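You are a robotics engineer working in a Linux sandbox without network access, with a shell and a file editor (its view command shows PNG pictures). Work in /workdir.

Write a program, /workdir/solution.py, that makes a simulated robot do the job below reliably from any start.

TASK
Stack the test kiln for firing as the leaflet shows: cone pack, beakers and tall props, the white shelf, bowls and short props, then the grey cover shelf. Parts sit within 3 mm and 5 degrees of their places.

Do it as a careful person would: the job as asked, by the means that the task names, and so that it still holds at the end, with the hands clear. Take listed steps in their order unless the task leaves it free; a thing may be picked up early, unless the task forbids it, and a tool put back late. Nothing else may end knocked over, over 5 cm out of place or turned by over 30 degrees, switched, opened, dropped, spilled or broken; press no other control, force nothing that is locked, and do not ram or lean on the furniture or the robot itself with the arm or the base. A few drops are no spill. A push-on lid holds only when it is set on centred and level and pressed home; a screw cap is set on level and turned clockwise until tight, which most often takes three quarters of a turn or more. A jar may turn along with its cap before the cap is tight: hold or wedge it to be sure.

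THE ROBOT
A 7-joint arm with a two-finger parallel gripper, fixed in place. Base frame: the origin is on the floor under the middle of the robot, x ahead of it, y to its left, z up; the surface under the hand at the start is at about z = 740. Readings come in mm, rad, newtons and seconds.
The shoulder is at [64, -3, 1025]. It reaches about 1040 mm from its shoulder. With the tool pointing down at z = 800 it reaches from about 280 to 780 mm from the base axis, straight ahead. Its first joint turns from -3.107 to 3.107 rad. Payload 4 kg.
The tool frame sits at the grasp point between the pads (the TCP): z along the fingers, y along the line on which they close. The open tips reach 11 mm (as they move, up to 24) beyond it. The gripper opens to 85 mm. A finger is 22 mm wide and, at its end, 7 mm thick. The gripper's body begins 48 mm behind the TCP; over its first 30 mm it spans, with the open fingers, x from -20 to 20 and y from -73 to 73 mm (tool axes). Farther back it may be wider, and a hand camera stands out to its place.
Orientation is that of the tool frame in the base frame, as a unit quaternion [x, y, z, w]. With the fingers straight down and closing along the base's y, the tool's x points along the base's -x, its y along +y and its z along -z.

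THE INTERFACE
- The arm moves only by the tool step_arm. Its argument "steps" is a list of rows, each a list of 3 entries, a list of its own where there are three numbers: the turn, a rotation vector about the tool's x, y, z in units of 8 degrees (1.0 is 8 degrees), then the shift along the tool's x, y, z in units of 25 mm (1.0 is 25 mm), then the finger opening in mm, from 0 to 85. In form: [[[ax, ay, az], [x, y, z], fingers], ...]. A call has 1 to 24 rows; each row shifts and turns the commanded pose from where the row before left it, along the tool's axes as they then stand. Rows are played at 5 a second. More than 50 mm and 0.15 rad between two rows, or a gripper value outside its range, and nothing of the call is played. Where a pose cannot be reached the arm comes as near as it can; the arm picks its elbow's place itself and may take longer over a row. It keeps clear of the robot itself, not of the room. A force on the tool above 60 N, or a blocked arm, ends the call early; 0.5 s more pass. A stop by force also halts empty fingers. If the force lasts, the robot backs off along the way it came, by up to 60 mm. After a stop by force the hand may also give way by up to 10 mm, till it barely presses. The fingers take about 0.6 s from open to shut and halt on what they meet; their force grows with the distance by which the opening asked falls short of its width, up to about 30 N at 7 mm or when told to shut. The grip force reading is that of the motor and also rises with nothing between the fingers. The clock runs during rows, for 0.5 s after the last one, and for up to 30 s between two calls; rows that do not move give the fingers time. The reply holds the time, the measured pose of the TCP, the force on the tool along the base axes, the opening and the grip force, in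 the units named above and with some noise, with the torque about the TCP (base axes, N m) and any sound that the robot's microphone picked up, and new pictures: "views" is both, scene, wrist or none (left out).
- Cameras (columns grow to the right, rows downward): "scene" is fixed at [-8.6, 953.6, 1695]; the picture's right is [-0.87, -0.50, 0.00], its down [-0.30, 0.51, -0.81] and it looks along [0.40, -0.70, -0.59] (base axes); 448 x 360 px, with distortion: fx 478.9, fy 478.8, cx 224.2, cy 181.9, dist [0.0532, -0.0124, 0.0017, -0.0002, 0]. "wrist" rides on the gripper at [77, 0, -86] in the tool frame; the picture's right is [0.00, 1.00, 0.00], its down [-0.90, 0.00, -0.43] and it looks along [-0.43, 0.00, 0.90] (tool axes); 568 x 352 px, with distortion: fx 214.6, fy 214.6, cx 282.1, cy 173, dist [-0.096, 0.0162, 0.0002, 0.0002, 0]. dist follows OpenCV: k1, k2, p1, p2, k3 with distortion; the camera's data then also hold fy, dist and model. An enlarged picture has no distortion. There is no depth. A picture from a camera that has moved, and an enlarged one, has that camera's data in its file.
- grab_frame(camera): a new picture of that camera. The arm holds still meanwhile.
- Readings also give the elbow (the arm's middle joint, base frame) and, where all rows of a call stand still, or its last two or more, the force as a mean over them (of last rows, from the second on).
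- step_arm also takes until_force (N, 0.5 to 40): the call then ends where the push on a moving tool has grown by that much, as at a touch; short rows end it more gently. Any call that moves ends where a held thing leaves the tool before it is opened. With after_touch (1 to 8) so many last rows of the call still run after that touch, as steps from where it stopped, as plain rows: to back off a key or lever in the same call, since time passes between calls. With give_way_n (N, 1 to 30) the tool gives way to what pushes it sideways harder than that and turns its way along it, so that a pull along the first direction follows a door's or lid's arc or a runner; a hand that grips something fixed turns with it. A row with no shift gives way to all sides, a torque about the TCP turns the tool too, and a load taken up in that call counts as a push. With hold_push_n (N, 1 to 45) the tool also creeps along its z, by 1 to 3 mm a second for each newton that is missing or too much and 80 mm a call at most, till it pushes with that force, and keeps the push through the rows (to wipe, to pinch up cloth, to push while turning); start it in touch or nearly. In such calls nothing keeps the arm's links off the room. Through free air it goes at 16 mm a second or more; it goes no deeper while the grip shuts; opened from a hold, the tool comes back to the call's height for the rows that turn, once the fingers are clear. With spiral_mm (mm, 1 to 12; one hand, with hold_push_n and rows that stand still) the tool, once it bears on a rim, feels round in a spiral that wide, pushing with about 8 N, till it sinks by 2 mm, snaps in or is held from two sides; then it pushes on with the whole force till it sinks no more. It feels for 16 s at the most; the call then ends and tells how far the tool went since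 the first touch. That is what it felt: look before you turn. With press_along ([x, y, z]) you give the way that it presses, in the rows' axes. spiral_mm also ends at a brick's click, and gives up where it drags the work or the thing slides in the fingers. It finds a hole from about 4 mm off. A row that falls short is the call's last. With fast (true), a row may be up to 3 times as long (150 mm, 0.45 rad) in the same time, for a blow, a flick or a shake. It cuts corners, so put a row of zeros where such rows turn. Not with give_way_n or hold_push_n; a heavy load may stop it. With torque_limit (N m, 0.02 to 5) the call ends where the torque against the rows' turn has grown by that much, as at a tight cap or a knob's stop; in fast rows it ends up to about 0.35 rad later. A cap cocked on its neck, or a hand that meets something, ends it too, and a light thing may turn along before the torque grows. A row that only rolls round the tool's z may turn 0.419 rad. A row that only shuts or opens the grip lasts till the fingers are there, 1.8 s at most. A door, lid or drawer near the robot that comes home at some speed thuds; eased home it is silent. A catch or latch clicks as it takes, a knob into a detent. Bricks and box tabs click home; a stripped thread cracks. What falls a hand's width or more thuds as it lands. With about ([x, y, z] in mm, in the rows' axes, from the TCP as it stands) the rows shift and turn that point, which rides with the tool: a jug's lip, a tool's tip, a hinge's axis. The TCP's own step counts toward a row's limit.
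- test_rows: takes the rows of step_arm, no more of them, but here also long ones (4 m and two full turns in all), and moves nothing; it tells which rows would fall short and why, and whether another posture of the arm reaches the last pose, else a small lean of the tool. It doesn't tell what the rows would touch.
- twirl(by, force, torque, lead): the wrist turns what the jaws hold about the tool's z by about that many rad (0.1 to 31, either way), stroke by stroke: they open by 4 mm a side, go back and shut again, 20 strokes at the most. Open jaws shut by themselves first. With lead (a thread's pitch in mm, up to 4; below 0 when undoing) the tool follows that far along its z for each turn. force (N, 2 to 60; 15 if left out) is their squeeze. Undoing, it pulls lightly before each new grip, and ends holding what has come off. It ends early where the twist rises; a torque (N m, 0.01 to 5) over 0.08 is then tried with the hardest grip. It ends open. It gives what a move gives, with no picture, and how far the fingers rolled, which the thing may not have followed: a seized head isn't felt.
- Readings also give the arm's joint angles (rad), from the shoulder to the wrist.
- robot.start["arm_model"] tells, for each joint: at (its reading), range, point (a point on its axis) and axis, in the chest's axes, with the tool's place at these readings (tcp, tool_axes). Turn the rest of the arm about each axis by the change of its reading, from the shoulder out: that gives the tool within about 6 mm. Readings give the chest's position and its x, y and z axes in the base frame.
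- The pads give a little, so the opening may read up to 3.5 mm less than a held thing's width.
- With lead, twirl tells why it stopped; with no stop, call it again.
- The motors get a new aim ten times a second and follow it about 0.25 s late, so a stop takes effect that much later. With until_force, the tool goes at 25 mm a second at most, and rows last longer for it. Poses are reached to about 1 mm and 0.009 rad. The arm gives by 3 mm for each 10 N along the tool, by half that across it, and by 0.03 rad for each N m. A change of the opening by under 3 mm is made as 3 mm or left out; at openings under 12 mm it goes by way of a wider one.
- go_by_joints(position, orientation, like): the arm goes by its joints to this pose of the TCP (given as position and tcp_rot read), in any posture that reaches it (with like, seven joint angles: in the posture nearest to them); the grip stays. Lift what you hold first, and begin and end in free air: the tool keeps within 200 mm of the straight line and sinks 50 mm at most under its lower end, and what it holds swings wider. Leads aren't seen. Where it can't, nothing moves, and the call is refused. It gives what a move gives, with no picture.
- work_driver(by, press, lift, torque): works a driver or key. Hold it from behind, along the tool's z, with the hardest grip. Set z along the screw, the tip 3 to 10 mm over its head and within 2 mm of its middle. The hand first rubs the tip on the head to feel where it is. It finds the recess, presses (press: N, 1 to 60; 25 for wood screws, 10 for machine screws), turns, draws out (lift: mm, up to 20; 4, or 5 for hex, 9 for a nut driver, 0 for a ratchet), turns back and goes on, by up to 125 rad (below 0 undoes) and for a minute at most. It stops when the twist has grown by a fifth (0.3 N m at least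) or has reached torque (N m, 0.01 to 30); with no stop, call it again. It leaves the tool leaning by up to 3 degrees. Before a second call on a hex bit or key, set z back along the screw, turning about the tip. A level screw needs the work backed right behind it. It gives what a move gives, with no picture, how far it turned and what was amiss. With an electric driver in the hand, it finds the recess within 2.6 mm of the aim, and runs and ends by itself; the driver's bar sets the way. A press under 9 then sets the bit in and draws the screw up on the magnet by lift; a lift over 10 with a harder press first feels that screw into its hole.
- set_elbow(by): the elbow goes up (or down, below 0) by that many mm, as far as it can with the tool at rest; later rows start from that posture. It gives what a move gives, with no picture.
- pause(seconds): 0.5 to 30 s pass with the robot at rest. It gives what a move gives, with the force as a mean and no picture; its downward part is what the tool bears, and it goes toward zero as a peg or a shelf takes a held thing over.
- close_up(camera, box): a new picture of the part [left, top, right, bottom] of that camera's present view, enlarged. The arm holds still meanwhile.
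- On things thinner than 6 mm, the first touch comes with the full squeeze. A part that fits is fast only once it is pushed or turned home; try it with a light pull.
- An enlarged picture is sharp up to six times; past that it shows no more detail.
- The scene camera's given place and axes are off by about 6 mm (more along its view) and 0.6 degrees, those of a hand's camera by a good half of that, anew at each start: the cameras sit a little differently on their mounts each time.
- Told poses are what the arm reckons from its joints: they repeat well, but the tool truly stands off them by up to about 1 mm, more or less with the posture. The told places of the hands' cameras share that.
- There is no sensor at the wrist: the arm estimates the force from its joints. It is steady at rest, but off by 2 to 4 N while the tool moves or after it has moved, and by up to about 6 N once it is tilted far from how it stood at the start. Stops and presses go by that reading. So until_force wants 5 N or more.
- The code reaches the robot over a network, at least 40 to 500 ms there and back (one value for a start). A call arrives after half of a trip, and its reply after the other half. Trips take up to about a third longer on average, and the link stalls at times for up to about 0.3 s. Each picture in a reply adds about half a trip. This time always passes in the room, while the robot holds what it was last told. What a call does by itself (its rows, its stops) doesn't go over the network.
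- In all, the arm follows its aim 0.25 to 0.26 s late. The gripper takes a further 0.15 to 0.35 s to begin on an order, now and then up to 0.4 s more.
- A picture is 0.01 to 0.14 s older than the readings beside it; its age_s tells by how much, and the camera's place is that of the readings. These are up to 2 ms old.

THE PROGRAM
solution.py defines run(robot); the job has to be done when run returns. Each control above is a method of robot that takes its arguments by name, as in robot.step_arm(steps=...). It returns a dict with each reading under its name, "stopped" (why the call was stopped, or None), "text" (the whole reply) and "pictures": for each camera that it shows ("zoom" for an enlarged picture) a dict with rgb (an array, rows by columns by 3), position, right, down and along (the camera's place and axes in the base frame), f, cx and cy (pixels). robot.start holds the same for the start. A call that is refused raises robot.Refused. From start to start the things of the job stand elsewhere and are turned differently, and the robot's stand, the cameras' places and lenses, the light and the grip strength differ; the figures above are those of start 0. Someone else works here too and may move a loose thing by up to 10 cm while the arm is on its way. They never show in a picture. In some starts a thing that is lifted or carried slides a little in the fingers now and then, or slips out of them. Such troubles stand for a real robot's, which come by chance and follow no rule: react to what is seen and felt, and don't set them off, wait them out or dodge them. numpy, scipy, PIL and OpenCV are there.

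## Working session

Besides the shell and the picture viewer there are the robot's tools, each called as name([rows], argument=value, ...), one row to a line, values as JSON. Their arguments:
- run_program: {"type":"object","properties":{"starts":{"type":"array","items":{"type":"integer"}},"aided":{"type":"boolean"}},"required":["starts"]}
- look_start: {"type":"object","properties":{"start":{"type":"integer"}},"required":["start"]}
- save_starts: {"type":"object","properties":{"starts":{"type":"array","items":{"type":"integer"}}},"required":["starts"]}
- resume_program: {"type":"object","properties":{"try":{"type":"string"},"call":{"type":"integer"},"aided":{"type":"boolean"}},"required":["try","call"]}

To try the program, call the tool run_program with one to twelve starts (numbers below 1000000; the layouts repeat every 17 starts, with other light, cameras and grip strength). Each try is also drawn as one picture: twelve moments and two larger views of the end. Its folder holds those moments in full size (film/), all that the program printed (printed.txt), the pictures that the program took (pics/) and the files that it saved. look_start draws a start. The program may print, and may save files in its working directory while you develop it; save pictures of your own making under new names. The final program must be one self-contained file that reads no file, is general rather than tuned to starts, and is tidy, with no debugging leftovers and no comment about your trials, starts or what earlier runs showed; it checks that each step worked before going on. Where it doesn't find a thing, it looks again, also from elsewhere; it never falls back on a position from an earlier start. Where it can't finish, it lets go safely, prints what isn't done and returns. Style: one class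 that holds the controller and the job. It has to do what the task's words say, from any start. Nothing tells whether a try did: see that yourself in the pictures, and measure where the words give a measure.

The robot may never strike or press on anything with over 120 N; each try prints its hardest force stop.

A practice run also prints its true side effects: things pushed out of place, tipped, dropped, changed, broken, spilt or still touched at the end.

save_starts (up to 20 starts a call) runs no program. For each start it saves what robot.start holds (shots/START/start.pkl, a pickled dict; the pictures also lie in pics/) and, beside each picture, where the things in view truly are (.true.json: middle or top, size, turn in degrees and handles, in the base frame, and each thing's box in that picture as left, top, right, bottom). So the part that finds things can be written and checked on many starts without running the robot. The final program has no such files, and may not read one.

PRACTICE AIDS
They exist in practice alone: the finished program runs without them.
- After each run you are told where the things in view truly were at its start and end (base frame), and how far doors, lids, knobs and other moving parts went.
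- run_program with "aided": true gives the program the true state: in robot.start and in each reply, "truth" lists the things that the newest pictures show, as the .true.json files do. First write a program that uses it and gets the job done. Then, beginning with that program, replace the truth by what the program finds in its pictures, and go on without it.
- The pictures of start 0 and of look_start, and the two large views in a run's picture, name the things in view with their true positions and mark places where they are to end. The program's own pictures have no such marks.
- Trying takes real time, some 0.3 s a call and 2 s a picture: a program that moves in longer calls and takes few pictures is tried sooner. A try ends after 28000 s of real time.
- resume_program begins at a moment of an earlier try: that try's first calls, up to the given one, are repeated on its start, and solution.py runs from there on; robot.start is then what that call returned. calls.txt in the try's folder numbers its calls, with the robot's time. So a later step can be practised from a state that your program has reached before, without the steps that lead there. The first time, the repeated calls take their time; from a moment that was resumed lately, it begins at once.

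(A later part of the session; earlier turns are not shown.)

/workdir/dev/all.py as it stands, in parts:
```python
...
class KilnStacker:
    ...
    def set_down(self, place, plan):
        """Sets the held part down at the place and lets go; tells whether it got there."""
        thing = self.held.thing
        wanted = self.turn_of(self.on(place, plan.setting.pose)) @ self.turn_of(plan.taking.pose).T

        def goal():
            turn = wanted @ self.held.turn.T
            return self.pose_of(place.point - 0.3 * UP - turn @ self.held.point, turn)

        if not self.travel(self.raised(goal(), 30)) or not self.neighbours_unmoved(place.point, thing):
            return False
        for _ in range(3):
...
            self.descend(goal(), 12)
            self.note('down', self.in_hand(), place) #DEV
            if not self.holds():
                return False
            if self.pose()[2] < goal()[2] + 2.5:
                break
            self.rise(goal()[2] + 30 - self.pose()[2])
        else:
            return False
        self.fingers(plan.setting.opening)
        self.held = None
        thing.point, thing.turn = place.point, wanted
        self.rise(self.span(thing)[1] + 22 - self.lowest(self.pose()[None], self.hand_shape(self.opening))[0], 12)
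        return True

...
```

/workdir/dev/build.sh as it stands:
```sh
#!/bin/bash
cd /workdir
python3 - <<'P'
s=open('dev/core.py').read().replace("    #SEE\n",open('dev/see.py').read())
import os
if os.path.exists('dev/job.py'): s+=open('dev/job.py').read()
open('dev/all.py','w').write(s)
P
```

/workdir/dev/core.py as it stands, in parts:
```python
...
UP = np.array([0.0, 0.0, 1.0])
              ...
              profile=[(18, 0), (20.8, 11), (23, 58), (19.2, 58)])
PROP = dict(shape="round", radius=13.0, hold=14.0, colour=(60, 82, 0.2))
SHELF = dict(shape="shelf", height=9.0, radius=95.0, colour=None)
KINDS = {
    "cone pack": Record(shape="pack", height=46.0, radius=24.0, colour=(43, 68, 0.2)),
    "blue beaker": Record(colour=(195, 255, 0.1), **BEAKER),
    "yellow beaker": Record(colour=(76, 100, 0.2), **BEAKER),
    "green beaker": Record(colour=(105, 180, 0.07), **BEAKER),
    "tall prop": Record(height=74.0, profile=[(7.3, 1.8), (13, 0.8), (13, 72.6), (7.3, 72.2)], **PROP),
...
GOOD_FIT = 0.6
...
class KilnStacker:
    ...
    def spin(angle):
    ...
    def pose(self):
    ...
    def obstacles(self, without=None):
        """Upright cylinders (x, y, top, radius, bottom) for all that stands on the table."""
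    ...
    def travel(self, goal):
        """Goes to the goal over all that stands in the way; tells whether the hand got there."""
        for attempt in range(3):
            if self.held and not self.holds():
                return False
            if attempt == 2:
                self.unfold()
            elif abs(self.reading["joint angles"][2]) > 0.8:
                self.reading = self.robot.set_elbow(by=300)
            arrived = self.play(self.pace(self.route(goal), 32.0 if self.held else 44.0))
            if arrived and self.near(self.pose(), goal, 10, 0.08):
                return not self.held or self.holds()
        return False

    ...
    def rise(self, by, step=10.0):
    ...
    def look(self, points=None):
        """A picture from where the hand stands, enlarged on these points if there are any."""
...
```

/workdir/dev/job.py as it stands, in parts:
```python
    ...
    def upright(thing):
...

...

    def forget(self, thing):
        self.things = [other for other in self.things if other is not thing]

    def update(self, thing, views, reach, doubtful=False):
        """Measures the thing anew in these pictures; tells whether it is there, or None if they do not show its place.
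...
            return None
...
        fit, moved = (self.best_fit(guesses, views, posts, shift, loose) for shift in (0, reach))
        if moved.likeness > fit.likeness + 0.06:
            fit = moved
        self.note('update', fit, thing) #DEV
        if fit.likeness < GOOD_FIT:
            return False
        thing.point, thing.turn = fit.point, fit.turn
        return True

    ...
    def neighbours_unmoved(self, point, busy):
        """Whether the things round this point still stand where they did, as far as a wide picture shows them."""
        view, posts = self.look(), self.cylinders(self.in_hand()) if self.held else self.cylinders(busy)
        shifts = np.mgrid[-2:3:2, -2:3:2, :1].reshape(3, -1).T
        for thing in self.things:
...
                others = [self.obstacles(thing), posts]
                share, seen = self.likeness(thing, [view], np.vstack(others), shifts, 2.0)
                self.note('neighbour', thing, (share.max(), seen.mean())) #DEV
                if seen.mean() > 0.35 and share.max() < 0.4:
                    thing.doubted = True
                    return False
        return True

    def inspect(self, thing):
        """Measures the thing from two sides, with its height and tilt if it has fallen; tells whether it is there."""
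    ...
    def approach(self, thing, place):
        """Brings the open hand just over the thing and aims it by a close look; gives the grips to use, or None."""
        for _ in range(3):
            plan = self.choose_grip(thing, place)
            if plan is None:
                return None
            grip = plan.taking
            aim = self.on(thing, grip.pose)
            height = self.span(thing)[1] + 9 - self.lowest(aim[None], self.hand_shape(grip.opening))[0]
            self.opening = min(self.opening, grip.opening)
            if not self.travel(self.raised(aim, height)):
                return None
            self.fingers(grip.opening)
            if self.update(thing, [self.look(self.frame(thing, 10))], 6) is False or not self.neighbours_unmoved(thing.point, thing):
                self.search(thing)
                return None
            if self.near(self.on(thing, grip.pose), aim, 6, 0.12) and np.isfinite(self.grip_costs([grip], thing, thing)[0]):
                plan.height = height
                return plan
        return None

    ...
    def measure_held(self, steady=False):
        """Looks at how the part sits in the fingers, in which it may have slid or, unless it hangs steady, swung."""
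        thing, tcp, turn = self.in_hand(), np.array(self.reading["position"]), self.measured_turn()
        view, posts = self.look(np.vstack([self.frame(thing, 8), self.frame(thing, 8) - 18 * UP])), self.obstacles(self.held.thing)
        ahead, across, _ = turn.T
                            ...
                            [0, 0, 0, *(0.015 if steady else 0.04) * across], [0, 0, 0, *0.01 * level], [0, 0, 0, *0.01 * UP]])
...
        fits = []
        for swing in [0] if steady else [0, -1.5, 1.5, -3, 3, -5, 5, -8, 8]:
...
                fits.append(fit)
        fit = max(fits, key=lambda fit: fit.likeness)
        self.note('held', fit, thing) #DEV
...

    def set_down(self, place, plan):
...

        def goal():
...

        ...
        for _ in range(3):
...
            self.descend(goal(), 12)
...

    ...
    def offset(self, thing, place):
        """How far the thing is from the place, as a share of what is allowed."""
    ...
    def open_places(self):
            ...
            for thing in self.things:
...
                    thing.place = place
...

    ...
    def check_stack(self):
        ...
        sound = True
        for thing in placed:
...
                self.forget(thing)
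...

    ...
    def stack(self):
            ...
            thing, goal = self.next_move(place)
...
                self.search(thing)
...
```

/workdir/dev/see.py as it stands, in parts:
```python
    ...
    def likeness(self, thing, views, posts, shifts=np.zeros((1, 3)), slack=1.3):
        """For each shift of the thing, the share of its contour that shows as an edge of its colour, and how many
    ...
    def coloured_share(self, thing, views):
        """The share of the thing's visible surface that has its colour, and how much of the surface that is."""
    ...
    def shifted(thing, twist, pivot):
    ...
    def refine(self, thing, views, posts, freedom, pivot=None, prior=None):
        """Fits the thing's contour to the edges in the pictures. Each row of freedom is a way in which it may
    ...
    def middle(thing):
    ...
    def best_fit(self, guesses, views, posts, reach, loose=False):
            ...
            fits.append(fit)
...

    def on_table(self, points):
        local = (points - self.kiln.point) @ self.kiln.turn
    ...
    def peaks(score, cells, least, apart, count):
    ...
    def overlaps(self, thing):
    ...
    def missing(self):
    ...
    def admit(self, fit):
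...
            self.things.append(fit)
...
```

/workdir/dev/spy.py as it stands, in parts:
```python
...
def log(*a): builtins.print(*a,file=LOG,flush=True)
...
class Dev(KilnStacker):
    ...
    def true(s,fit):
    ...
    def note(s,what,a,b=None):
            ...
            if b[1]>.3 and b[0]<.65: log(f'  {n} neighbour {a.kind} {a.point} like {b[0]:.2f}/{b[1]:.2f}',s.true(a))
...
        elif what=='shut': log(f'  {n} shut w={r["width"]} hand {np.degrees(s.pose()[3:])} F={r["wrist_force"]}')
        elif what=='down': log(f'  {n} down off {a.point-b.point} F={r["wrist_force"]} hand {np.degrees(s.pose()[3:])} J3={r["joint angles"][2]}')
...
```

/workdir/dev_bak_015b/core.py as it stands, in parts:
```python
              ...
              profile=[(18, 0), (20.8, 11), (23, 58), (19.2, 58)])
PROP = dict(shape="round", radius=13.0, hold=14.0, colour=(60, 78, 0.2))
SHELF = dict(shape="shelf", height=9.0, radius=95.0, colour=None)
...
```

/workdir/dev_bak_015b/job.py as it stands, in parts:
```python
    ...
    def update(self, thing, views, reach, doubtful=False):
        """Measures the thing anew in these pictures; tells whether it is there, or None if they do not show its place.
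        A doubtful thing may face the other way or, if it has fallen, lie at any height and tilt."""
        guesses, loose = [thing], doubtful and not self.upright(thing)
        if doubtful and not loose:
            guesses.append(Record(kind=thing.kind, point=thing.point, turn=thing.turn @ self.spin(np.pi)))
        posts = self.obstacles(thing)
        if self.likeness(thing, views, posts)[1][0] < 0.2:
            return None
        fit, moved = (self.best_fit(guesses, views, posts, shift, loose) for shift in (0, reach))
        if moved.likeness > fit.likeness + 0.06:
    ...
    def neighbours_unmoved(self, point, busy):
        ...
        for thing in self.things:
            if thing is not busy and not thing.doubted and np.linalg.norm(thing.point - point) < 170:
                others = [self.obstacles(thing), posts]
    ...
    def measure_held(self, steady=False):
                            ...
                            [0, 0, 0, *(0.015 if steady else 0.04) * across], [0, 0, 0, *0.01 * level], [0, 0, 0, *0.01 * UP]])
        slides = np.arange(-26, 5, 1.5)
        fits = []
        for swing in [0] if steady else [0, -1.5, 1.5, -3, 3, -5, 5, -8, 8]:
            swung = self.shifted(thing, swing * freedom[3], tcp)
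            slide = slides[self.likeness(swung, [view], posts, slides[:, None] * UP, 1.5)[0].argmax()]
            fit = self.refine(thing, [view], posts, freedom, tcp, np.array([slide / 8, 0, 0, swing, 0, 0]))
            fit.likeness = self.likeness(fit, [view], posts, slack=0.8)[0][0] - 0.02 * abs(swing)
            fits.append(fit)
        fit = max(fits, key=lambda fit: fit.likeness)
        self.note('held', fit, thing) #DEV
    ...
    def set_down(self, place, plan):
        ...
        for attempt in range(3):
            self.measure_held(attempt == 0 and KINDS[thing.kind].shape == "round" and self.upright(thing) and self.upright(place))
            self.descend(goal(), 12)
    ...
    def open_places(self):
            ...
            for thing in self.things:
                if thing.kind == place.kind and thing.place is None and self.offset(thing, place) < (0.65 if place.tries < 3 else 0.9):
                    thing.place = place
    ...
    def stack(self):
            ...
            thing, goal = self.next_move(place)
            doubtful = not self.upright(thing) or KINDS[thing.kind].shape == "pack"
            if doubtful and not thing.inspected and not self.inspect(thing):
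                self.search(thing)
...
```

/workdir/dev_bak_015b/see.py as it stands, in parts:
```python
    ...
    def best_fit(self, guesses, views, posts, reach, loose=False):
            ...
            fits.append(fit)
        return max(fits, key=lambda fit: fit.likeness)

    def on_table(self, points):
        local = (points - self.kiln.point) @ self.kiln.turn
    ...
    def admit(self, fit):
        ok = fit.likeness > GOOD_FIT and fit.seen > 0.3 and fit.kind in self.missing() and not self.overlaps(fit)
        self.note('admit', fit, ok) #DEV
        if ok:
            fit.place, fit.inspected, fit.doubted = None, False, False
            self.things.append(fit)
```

View /workdir/start0/pics/000_scene.png

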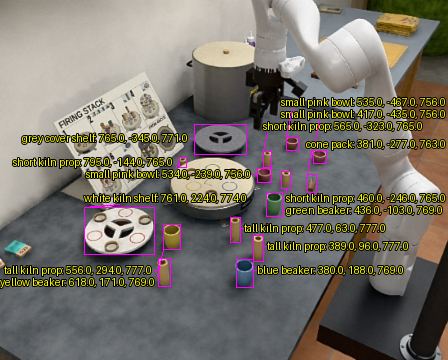

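```bash
cd /workdir; cp -r dev dev_bak_015b 2>/dev/null; python3 - <<'P'
import re
def sub(f,a,b):
    s=open(f).read(); assert s.count(a)==1,(f,a,s.count(a)); open(f,'w').write(s.replace(a,b))
J,S,C='dev/job.py','dev/see.py','dev/core.py'
sub(C,'colour=(60, 78, 0.2))','colour=(60, 82, 0.2))')
sub(J,'''    def forget(self, thing):''','''    def covered(self, thing):
        """Whether a shelf of the stack lies over the thing."""
        return any(KINDS[other.kind].shape == "shelf" and other.point[2] > max(thing.point[2], self.kiln.point[2]) + 40
                   and np.linalg.norm((other.point - self.middle(thing))[:2]) < KINDS[other.kind].radius for other in self.things)

    def forget(self, thing):''')
sub(J,'''        A doubtful thing may face the other way or, if it has fallen, lie at any height and tilt."""
        guesses, loose = [thing], doubtful and not self.upright(thing)
        if doubtful and not loose:
            guesses.append(Record(kind=thing.kind, point=thing.point, turn=thing.turn @ self.spin(np.pi)))
        posts = self.obstacles(thing)
        if self.likeness(thing, views, posts)[1][0] < 0.2:
            return None
''','''        A doubtful thing may be the other way round and, if it has fallen, lie at any height and tilt."""
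        guesses, loose, posts = [thing], doubtful and not self.upright(thing), self.obstacles(thing)
        if self.covered(thing) or self.likeness(thing, views, posts)[1][0] < 0.2:
            return None
        if doubtful and "prop" not in thing.kind:
            on_end = KINDS[thing.kind].shape == "round" and abs(thing.turn[2, 2]) > 0.8
            guesses.append(self.shifted(thing, np.pi * np.eye(6)[3 if on_end else 5], self.middle(thing)))
''')
sub(J,'''            if thing is not busy and not thing.doubted and np.linalg.norm(thing.point - point) < 170:''',
'''            if thing is not busy and not thing.doubted and not self.covered(thing) and np.linalg.norm(thing.point - point) < 170:''')
sub(J,'''        slides = np.arange(-26, 5, 1.5)
        fits = []
        for swing in [0] if steady else [0, -1.5, 1.5, -3, 3, -5, 5, -8, 8]:
            swung = self.shifted(thing, swing * freedom[3], tcp)
            slide = slides[self.likeness(swung, [view], posts, slides[:, None] * UP, 1.5)[0].argmax()]
            fit = self.refine(thing, [view], posts, freedom, tcp, np.array([slide / 8, 0, 0, swing, 0, 0]))
            fit.likeness = self.likeness(fit, [view], posts, slack=0.8)[0][0] - 0.02 * abs(swing)
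            fits.append(fit)
''','''        slides = np.arange(-27, 5, 1.5)[:, None] * UP
        fits = []
        for swing in [0] if steady else [0, -1.5, 1.5, -3, 3, -5, 5, -8, 8]:
            shares = self.likeness(self.shifted(thing, swing * freedom[3], tcp), [view], posts, slides, 1.5)[0]
            for slide in [0 * UP] + self.peaks(shares, slides, 0, 4, 3 if steady else 1):
                fit = self.refine(thing, [view], posts, freedom, tcp, np.array([slide[2] / 8, 0, 0, swing, 0, 0]))
                risen = max(fit.point[2] - thing.point[2] - 1, 0)
                fit.likeness = self.likeness(fit, [view], posts, slack=0.8)[0][0] - 0.02 * abs(swing) - 0.02 * risen
                fits.append(fit)
''')
sub(J,'''self.measure_held(attempt == 0 and KINDS''','''self.measure_held(KINDS''')
sub(J,'''        for attempt in range(3):
            self.measure_held(''','''        for _ in range(3):
            self.measure_held(''')
sub(J,'''                if thing.kind == place.kind and thing.place is None and self.offset(thing, place) < (0.65 if place.tries < 3 else 0.9):''',
'''                if (thing.kind == place.kind and thing.place is None and not self.covered(thing)
                        and self.offset(thing, place) < (0.65 if place.tries < 3 else 0.9)):''')
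sub(J,'''        for thing in placed:
            if self.update(thing, views, 6) is False:''','''        for thing in placed:
            if self.covered(thing):
                share, seen = self.coloured_share(thing, views)
                self.note('covered', thing, (share, seen)) #DEV
                if seen > 0.03 and share < 0.5 and not thing.doubted:
                    thing.place, thing.doubted, sound = None, True, False
            elif self.update(thing, views, 6) is False:''')
sub(J,'''            doubtful = not self.upright(thing) or KINDS[thing.kind].shape == "pack"
            if doubtful and not thing.inspected and not self.inspect(thing):''','''            if not thing.inspected and not self.inspect(thing):''')
sub(S,'''        ok = fit.likeness > GOOD_FIT and fit.seen > 0.3 and fit.kind in self.missing() and not self.overlaps(fit)
        self.note('admit', fit, ok) #DEV
        if ok:
            fit.place, fit.inspected, fit.doubted = None, False, False
            self.things.append(fit)
''','''        """Takes a good fit among the known things. What has fallen, or turns up once the work has begun, wants a closer look."""
        if (fit.likeness > GOOD_FIT and fit.seen > 0.3 and fit.kind in self.missing()
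                and not self.overlaps(fit) and not self.covered(fit)):
            fit.place, fit.doubted = None, False
            fit.inspected = self.upright(fit) and fit.kind != "cone pack" and not any(place.tries for place in self.places)
            self.things.append(fit)
        self.note('admit', fit, any(fit is t for t in self.things)) #DEV
''')
sub(S,'''        return max(fits, key=lambda fit: fit.likeness)

    def on_table''','''        return max(fits, key=lambda fit: self.likeness(fit, views, posts, slack=0.8)[0][0] + 0.02 * self.upright(fit))

    def on_table''')
sub('dev/spy.py',"        elif what=='shut'","""        elif what=='covered':
            if b[1]>.02 and b[0]<.75: log(f'  {n} covered {a.kind} {a.point} share {b[0]:.2f}/{b[1]:.2f}',s.true(a))
        elif what=='shut'""")
P
dev/build.sh; cat dev/c5.py; time python3 dev/d5.py 015 320 1
```

```text
exec(open('/workdir/dev/off.py').read())
for run in RUNS:
    a,V=load(run); S=[a.develop(fl(v)) for v in V if v.tag=='survey']; T=[t for v in S for t in truth(a,v)]; out=[]
    def note(w,f,ok):
        t=min(T,key=lambda t:np.linalg.norm(t.point-f.point)); d=np.linalg.norm((t.point-f.point)[:2])
        out.append(f"{'+' if ok else '-'}{f.kind[:7]}{'' if t.kind==f.kind else '!'} {f.likeness:.2f}/{f.seen:.1f} d{d:.1f}"+('' if f.turn[2,2]>.99 else ' LYING'))
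    a.note=note; t0=time.time(); a.find_parts(S); print(run,round(time.time()-t0,1),a.missing(),' | '.join(out))
015_start13/ 60 cone pack 0.90 err [ 0.86 -0.12  1.51] tilt 0.6 0 moved [-0.36 -1.16  0.72]
015_start13/ 146 tall prop 0.74 err [-0.22  0.49 -1.88] tilt 0.1 1 moved [ 0.53 -0.87 -1.65]
015_start23/ 44 cone pack 0.87 err [0.34 0.   2.18] tilt 0.3 0 moved [0.93 1.55 0.69]
015_start28/ 105 tall prop 0.68 err [ 3.49 -0.86  0.53] tilt 0.5 8 moved [ 0.04  0.53 -0.38]
015_start28/ 110 tall prop 0.63 err [ 9.06 -1.7   2.1 ] tilt 1.1 14 moved [ 0.29 -0.09  0.65]
015_start29/ 290 grey shelf 0.60 err [0.41 0.49 0.  ] tilt 1.5 0 moved [-0.31  0.65 -0.27]
015_start7/ 128 tall prop 0.67 err [ 3.46  0.08 -0.38] tilt 1.1 7 moved [ 2.29 -0.17  1.51]
015_start7/ 133 tall prop 0.70 err [ 8.63 -0.08  2.19] tilt 1.0 13 moved [0.8  0.04 0.77]
015_start7/ 183 tall prop 0.92 err [ 0.67 -0.62  1.41] tilt 88.8 91 moved [ 0.44  0.01 -0.02]
cone pack 13 like min 0.86 [ 0.88  0.39 -0.05  0.57  0.37] [0.01 0.48 0.32 0.74 0.17]
blue beaker 12 like min 0.80 [ 0.87  0.06  0.17 -0.17  0.52] [0.04 0.29 0.32 0.31 0.2 ]
yellow beaker 15 like min 0.83 [ 0.9   0.18 -0.22  0.1   0.38] [0.03 0.31 0.33 0.35 0.16]
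green beaker 12 like min 0.84 [ 0.87  0.16  0.09 -0.17  0.43] [0.02 0.26 0.41 0.36 0.19]
tall prop 44 like min 0.63 [0.84 0.48 0.02 0.19 1.29] [0.07 2.01 0.52 0.74 2.78]
white shelf 12 like min 0.80 [ 0.84  0.15  0.16 -0.41  0.48] [0.02 0.37 0.32 0.33 0.23]
bowl 39 like min 0.78 [ 0.87 -0.12  0.09 -0.41  0.47] [0.04 0.41 0.38 0.42 0.23]
short prop 51 like min 0.79 [ 0.88 -0.02 -0.01  0.3   0.39] [0.04 0.35 0.39 0.38 0.19]
grey shelf 7 like min 0.60 [ 0.74  0.06  0.17 -0.5   0.71] [0.09 0.37 0.42 0.39 0.44]
real	0m16.537s
user	0m15.001s
sys	0m1.552s
```

```bash
cd /workdir; grep -nE '^ *(9[0-9]|10[0-9]|11[0-9]) |CALL (9[0-9]|10[0-9]|11[0-9]) ' runs/015_start28/log.txt | cut -c1-230; echo; grep -nE '^ *(11[5-9]|12[0-9]|13[0-9]) |CALL (11[5-9]|12[0-9]|13[0-9]) ' runs/015_start7/log.txt | cut -c1-230
```

```text
44:  90 update carry green beaker like 0.93/1.0 moved [ 0.1 -0.4  0. ] turned [0. 0. 0.] | fit-true [1.4 1.4 0.2] tilt 0 yaw -150.0
45:90 t=166.3 CARRY tall prop [816.8 -89.5 740.2] tilt 0 yaw 0 -> [ 717.2 -178.7  800.2] tilt 0
46:  93 update approach tall prop like 0.90/1.0 moved [-0.1 -0.9  0. ] turned [0. 0. 0.] | fit-true [0.7 0.6 0.2] tilt 0 yaw -46.0
47:  96 shut w=24.8 hand [-10.   -0.1   9.8] F=[0.8, 1.2, 1.1]
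48:  100 held measure_held tall prop like 0.80/0.0 moved [ 6.5 -1.   0.3] turned [-1.3 -5.7 -0. ] | fit-true [ 3.5 -0.1  0.6] tilt 0 yaw -45.0
49:  103 down off [ 1.9 -0.7  5.3] F=[0.2, 1.0, 17.8] hand [-10.    0.4   4.5] J3=0.031
50:  105 held measure_held tall prop like 0.78/0.0 moved [ 7.1 -0.9  2.3] turned [-0.6 -3.8  0. ] | fit-true [ 8.5 -1.1  2.7] tilt 8 yaw -46.0
51:  108 down off [ 3.3 -0.6  7.6] F=[0.6, 1.6, 22.9] hand [-10.    0.2   0.9] J3=0.038
52:  110 held measure_held tall prop like 0.72/0.0 moved [ 4.3 -1.7 -3. ] turned [-1.1 -3.6 -0.1] | fit-true [10.7 -1.8 -2.1] tilt 14 yaw -46.0
53:  113 down off [ 0.9 -1.   4.5] F=[0.8, 0.9, 14.8] hand [-10.    0.8  -3.1] J3=0.04
54:   CALL 115 step_arm 208.2  ['out of reach, approached as far as the arm can: row 10 (row 10: joint 4 at its end (1 is at the shoulder); short by 10.0 mm and 0.0 rad)'] [759.0, -83.4, 860.7] [-0.127, 1.353, 0.122, 0.04, -0.141,
55:   CALL 116 step_arm 211.2  ['out of reach, approached as far as the arm can: row 8 (row 8: joint 4 at its end (1 is at the shoulder); short by 14.0 mm and 0.0 rad)'] [758.8, -83.5, 860.5] [-0.126, 1.354, 0.162, 0.037, -0.178, 
56:   CALL 119 step_arm 221.9  ['out of reach, approached as far as the arm can: row 15 (row 15: joint 4 at its end (1 is at the shoulder); short by 10.0 mm and 0.0 rad)'] [761.8, -84.1, 858.2] [-0.124, 1.356, 0.209, 0.037, -0.225

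52:  116 update approach tall prop like 0.87/1.0 moved [-0.5 -0.5  0. ] turned [0. 0. 0.] | fit-true [ 1.  -0.3  0.3] tilt 0 yaw 174.0
53:  119 shut w=25.1 hand [-10.   -0.2  15.2] F=[0.5, 0.0, 0.3]
54:  123 held measure_held tall prop like 0.72/0.0 moved [ 5.7 -0.7 -0.8] turned [-0.5 -5.5 -0.1] | fit-true [ 2.8 -0.4 -0.6] tilt 1 yaw -176.0
55:  126 down off [ 1.3 -0.3  4.1] F=[1.4, 0.2, 11.2] hand [0.2 0.4 9.8] J3=-0.503
56:  128 held measure_held tall prop like 0.75/0.0 moved [7.  0.4 3.8] turned [ 0.5 -4.  -0.1] | fit-true [7.4 0.1 2.3] tilt 7 yaw -176.0
57:  131 down off [2.9 0.2 7.8] F=[-0.5, 2.3, 21.7] hand [-0.1  0.1  5.8] J3=-0.475
58:  133 held measure_held tall prop like 0.80/0.0 moved [ 5.1 -0.2  2.4] turned [-0.1 -2.  -0. ] | fit-true [12.3 -0.5  4.2] tilt 13 yaw -177.0
59:   CALL 134 step_arm 221.9 stopped in row 5: the force on the tool changed by as much as was asked; the commanded pos [] [711.3, -179.8, 876.6] [-0.428, 1.031, -0.461, 0.796, 0.396, 1.319, 0.103] 24.7 [-0.2, 0.3, -0.1]
60:  134 down off [ 0.5 -0.2 11. ] F=[-0.2, 0.3, -0.1] hand [ 0.2 -0.2  3.4] J3=-0.461
61:   CALL 136 step_arm 226.1  ['out of reach, approached as far as the arm can: row 8 (row 8: joint 4 at its end (1 is at the shoulder); short by 15.0 mm and 0.0 rad)'] [777.9, -193.5, 867.2] [-0.278, 1.358, -0.38, 0.035, 0.361, 
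62:   CALL 137 step_arm 228.8  ['out of reach, approached as far as the arm can: row 8 (row 8: joint 4 at its end (1 is at the shoulder); short by 16.0 mm and 0.0 rad)'] [777.8, -193.4, 836.5] [-0.267, 1.405, -0.25, 0.014, 0.25, 1
```

```bash
cd /workdir; time python3 dev/c5.py; time python3 dev/d5.py 015 320
```

```text
006 4.2 [] +white s 0.96/3.1 d0.8 | +grey sh 0.96/3.8 d1.5 | -grey sh! 0.35/3.0 d125.6 | -grey sh 0.23/0.3 d219.7 | -white s! 0.24/1.4 d185.0 | -grey sh! 0.42/2.0 d198.6 | +cone pa 0.82/2.7 d0.8 | +blue be 0.88/2.3 d1.0 | +yellow  0.92/3.0 d1.0 | +green b 0.91/3.0 d1.3 | +tall pr 0.98/3.0 d1.5 | +short p 0.97/3.0 d1.4 | +tall pr 0.98/3.0 d1.0 | +tall pr 0.98/2.3 d1.6 | +short p 0.98/3.0 d0.7 | +short p 0.98/3.0 d1.5 | +bowl 0.95/2.4 d2.2 | +bowl 0.94/2.7 d2.1 | +bowl 0.92/3.0 d1.5
007 4.0 [] +white s 0.96/3.7 d1.9 | +grey sh 0.95/3.6 d1.9 | -grey sh! 0.47/4.4 d29.1 | -grey sh! 0.28/0.6 d256.3 | -grey sh! 0.45/2.2 d124.8 | -grey sh! 0.20/0.6 d148.5 | +cone pa 0.88/2.5 d1.9 | +blue be 0.96/2.6 d2.3 | +yellow  0.97/3.0 d2.5 | +green b 0.95/3.0 d2.2 | +short p 0.96/3.0 d1.9 | +tall pr 0.98/3.0 d1.6 | +tall pr 0.97/2.6 d2.0 | +short p 0.93/3.0 d1.9 | +short p 0.95/3.0 d1.8 | -tall pr 0.96/2.2 d2.0 | +tall pr 0.96/3.0 d2.2 | +bowl 0.92/3.0 d3.1 | +bowl 0.92/3.0 d3.5 | +bowl 0.93/2.6 d3.7
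012_start1/ 3.8 [] +white s 0.96/4.1 d2.5 | +grey sh 0.96/3.9 d3.2 | -grey sh! 0.43/3.7 d48.2 | -grey sh! 0.23/0.4 d155.1 | -grey sh! 0.44/2.1 d110.9 | -grey sh! 0.39/2.9 d86.6 | +cone pa 0.91/2.9 d1.4 | +blue be 0.98/3.0 d2.4 | +yellow  0.90/2.6 d2.0 | +green b 0.93/3.0 d2.2 | +tall pr 0.98/3.0 d3.1 | +short p 0.98/3.0 d3.3 | +tall pr 0.98/3.0 d2.4 | +short p 0.98/3.0 d1.7 | +tall pr 0.92/2.9 d2.3 | +short p 0.91/2.9 d2.3 | +bowl 0.97/3.0 d3.0 | +bowl 0.98/3.0 d3.4 | +bowl 0.98/3.0 d3.0
012_start2/ 3.8 [] +white s 0.96/3.4 d1.8 | +grey sh 0.96/3.8 d1.0 | -grey sh! 0.46/2.9 d129.2 | -grey sh! 0.42/2.1 d167.0 | -grey sh! 0.19/0.2 d200.5 | -white s! 0.43/3.0 d51.7 | +cone pa 0.70/2.7 d1.1 | +blue be 0.93/3.0 d2.0 | +yellow  0.95/1.6 d1.3 | +green b 0.92/2.8 d2.5 | +short p 0.98/3.0 d1.6 | +short p 0.98/3.0 d1.1 | +tall pr 0.97/2.0 d0.5 | +short p 0.97/3.0 d1.6 | +tall pr 0.98/3.0 d0.9 | +tall pr 0.98/2.5 d0.7 | +bowl 0.93/3.0 d3.5 | +bowl 0.92/3.0 d2.0 | +bowl 0.97/3.0 d1.3
012_start3/ 3.9 [] +white s 0.97/3.8 d1.8 | +grey sh 0.96/4.0 d1.3 | -grey sh! 0.44/3.2 d57.9 | -grey sh! 0.43/2.3 d43.0 | -grey sh 0.38/2.4 d146.2 | -grey sh! 0.33/2.9 d106.2 | +cone pa 0.92/3.0 d0.7 | +blue be 0.97/3.0 d1.4 | +yellow  0.93/3.0 d1.3 | +green b 0.97/2.4 d1.5 | +tall pr 0.98/3.0 d1.4 | +tall pr 0.98/2.5 d1.0 | +short p 0.98/3.0 d1.7 | +short p 0.98/3.0 d1.6 | +tall pr 0.98/3.0 d1.0 | +short p 0.98/3.0 d1.0 | +bowl 0.98/3.0 d0.8 | +bowl 0.98/3.0 d1.3 | +bowl 0.98/3.0 d1.1
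012_start7/ 4.0 [] +white s 0.97/3.4 d1.4 | +grey sh 0.96/4.2 d1.6 | -grey sh! 0.47/3.0 d131.3 | -grey sh 0.41/2.2 d132.0 | -grey sh! 0.44/2.9 d48.1 | -grey sh! 0.25/1.1 d160.9 | +cone pa 0.88/2.7 d1.8 | +blue be 0.96/2.7 d2.2 | +yellow  0.92/2.7 d2.1 | +green b 0.96/3.0 d2.4 | +short p 0.98/3.0 d0.9 | +tall pr 0.98/3.0 d1.4 | +short p 0.98/2.2 d1.0 | +tall pr 0.98/3.0 d1.5 | +short p 0.98/3.0 d1.6 | +tall pr 0.97/3.0 d1.1 | +bowl 0.96/3.0 d2.5 | +bowl 0.97/3.0 d2.4 | +bowl 0.97/3.0 d2.5
012_start13/ 4.4 [] +white s 0.96/3.3 d1.1 | +grey sh 0.95/4.2 d0.9 | -grey sh! 0.48/3.0 d132.5 | -grey sh! 0.43/2.3 d96.8 | -white s! 0.28/1.3 d87.6 | -grey sh! 0.29/0.6 d215.0 | +cone pa 0.88/3.0 d1.2 | +blue be 0.96/3.0 d1.1 | +yellow  0.97/3.0 d0.9 | +green b 0.95/3.0 d1.0 | +tall pr 0.98/3.0 d1.1 | +tall pr 0.98/3.0 d1.1 | +short p 0.97/3.0 d0.5 | +short p 0.98/2.2 d1.1 | +short p 0.98/3.0 d0.5 | -tall pr! 0.42/3.0 d131.8 | -short p! 0.68/0.1 d10.0 | -tall pr 0.98/2.1 d1.0 | -short p 0.33/3.0 d190.6 | +tall pr 0.97/3.0 d0.7 | +bowl 0.97/3.0 d1.2 | +bowl 0.97/3.0 d0.7 | -bowl 0.95/2.2 d0.8 | +bowl 0.98/3.0 d0.6
012_start16/ 4.1 [] +white s 0.97/3.9 d1.0 | +grey sh 0.96/4.2 d2.0 | -grey sh! 0.36/2.3 d113.9 | -white s! 0.22/1.4 d58.9 | -grey sh! 0.24/0.4 d121.4 | -grey sh! 0.43/2.7 d90.5 | +cone pa 0.90/3.0 d1.7 | +blue be 0.97/3.0 d1.7 | +yellow  0.92/2.7 d2.7 | +green b 0.96/2.6 d2.0 | +short p 0.98/3.0 d1.2 | +tall pr 0.98/3.0 d2.4 | +short p 0.98/3.0 d1.1 | +tall pr 0.98/3.0 d1.5 | +short p 0.98/3.0 d1.7 | +tall pr 0.98/3.0 d1.5 | +bowl 0.96/2.9 d2.7 | +bowl 0.97/3.0 d2.4 | -bowl 0.95/2.2 d2.7 | +bowl 0.96/1.2 d2.7
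015_start13/ 60 cone pack 0.90 err [ 0.88 -0.16  1.51] tilt 0.6 0 moved [-0.36 -1.16  0.72]
015_start13/ 146 tall prop 0.72 err [-1.24  0.83 -3.76] tilt 1.1 1 moved [ 0.14 -0.75 -3.53]
015_start23/ 44 cone pack 0.87 err [0.35 0.   2.16] tilt 0.3 0 moved [0.93 1.55 0.69]
015_start28/ 105 tall prop 0.72 err [ 8.99 -2.19  3.85] tilt 4.7 8 moved [ 8.74 -1.61  3.  ]
015_start28/ 110 tall prop 0.72 err [ 2.76 -0.28 -0.7 ] tilt 7.3 14 moved [-9.84  2.35 -1.91]
015_start28/ 146 tall prop 0.82 err [-2.53  0.29 -2.62] tilt 2.2 0 moved [0.92 0.13 0.43]
015_start29/ 290 grey shelf 0.60 err [0.41 0.49 0.  ] tilt 1.5 0 moved [-0.31  0.65 -0.27]
015_start7/ 128 tall prop 0.72 err [-2.2   0.59 -3.9 ] tilt 5.1 7 moved [-7.59  0.61 -1.87]
015_start7/ 133 tall prop 0.71 err [13.52 -0.22  0.14] tilt 7.0 13 moved [10.58 -0.16 -1.01]
015_start7/ 183 tall prop 0.92 err [ 0.87 -0.65  1.42] tilt 88.8 91 moved [ 0.44  0.01 -0.02]
015_start7/ 220 tall prop 0.93 err [-0.07  1.58  0.92] tilt 2.5 1 moved [ 1.4  -1.41  0.6 ]
cone pack 13 like min 0.86 [ 0.88  0.42 -0.05  0.57  0.37] [0.01 0.48 0.32 0.72 0.17]
blue beaker 12 like min 0.80 [ 0.87  0.08  0.17 -0.17  0.53] [0.04 0.26 0.31 0.33 0.21]
yellow beaker 15 like min 0.83 [ 0.9   0.19 -0.23  0.1   0.39] [0.03 0.31 0.32 0.34 0.2 ]
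green beaker 12 like min 0.84 [ 0.87  0.18  0.09 -0.17  0.43] [0.02 0.27 0.42 0.38 0.2 ]
tall prop 44 like min 0.71 [ 0.84  0.41  0.04 -0.02  0.87] [0.06 2.53 0.58 1.21 1.36]
white shelf 12 like min 0.80 [ 0.84  0.17  0.16 -0.41  0.48] [0.02 0.35 0.31 0.34 0.23]
bowl 39 like min 0.78 [ 0.87 -0.14  0.1  -0.47  0.46] [0.04 0.41 0.38 0.46 0.23]
short prop 51 like min 0.79 [ 0.88 -0.   -0.02  0.32  0.4 ] [0.04 0.35 0.4  0.38 0.19]
grey shelf 7 like min 0.60 [ 0.74  0.06  0.17 -0.49  0.71] [0.09 0.37 0.42 0.39 0.44]
real	0m33.881s
user	0m33.689s
sys	0m0.720s

real	0m32.232s
user	0m31.590s
sys	0m0.715s
```

```bash
cd /workdir; python3 - <<'P'
def sub(f,a,b):
    s=open(f).read(); assert s.count(a)==1,(f,a,s.count(a)); open(f,'w').write(s.replace(a,b))
J,S,C='dev/job.py','dev/see.py','dev/core.py'
sub(J,'''        for _ in range(3):
            self.measure_held(KINDS[thing.kind].shape == "round" and self.upright(thing) and self.upright(place))
''','''        hanging = KINDS[thing.kind].shape == "round" and self.upright(thing) and self.upright(place)
        for steady in (hanging, False, False):
            self.measure_held(steady)
''')
sub(J,'''            self.rise(goal()[2] + 30 - self.pose()[2])
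''','''            self.rise(100 if hanging else 30)
''')
P
dev/build.sh; cat dev/all.py dev/spy.py > solution.py; python3 -c "import ast;ast.parse(open('/workdir/solution.py').read())"; grep -n 'left the tool' runs/01[45]*/log.txt | cut -c1-330
```

```text
runs/015_start27/log.txt:36:   CALL 71 step_arm 146.2 stopped in row 7: the held thing left the tool; the commanded pose is now the measured one ['heard: thud'] [537.6, 27.3, 933.7] [0.202, 0.508, 0.227, 1.569, -0.124, 1.086, 0.236] 7.2 [1.1, 0.4, -0.6]
```

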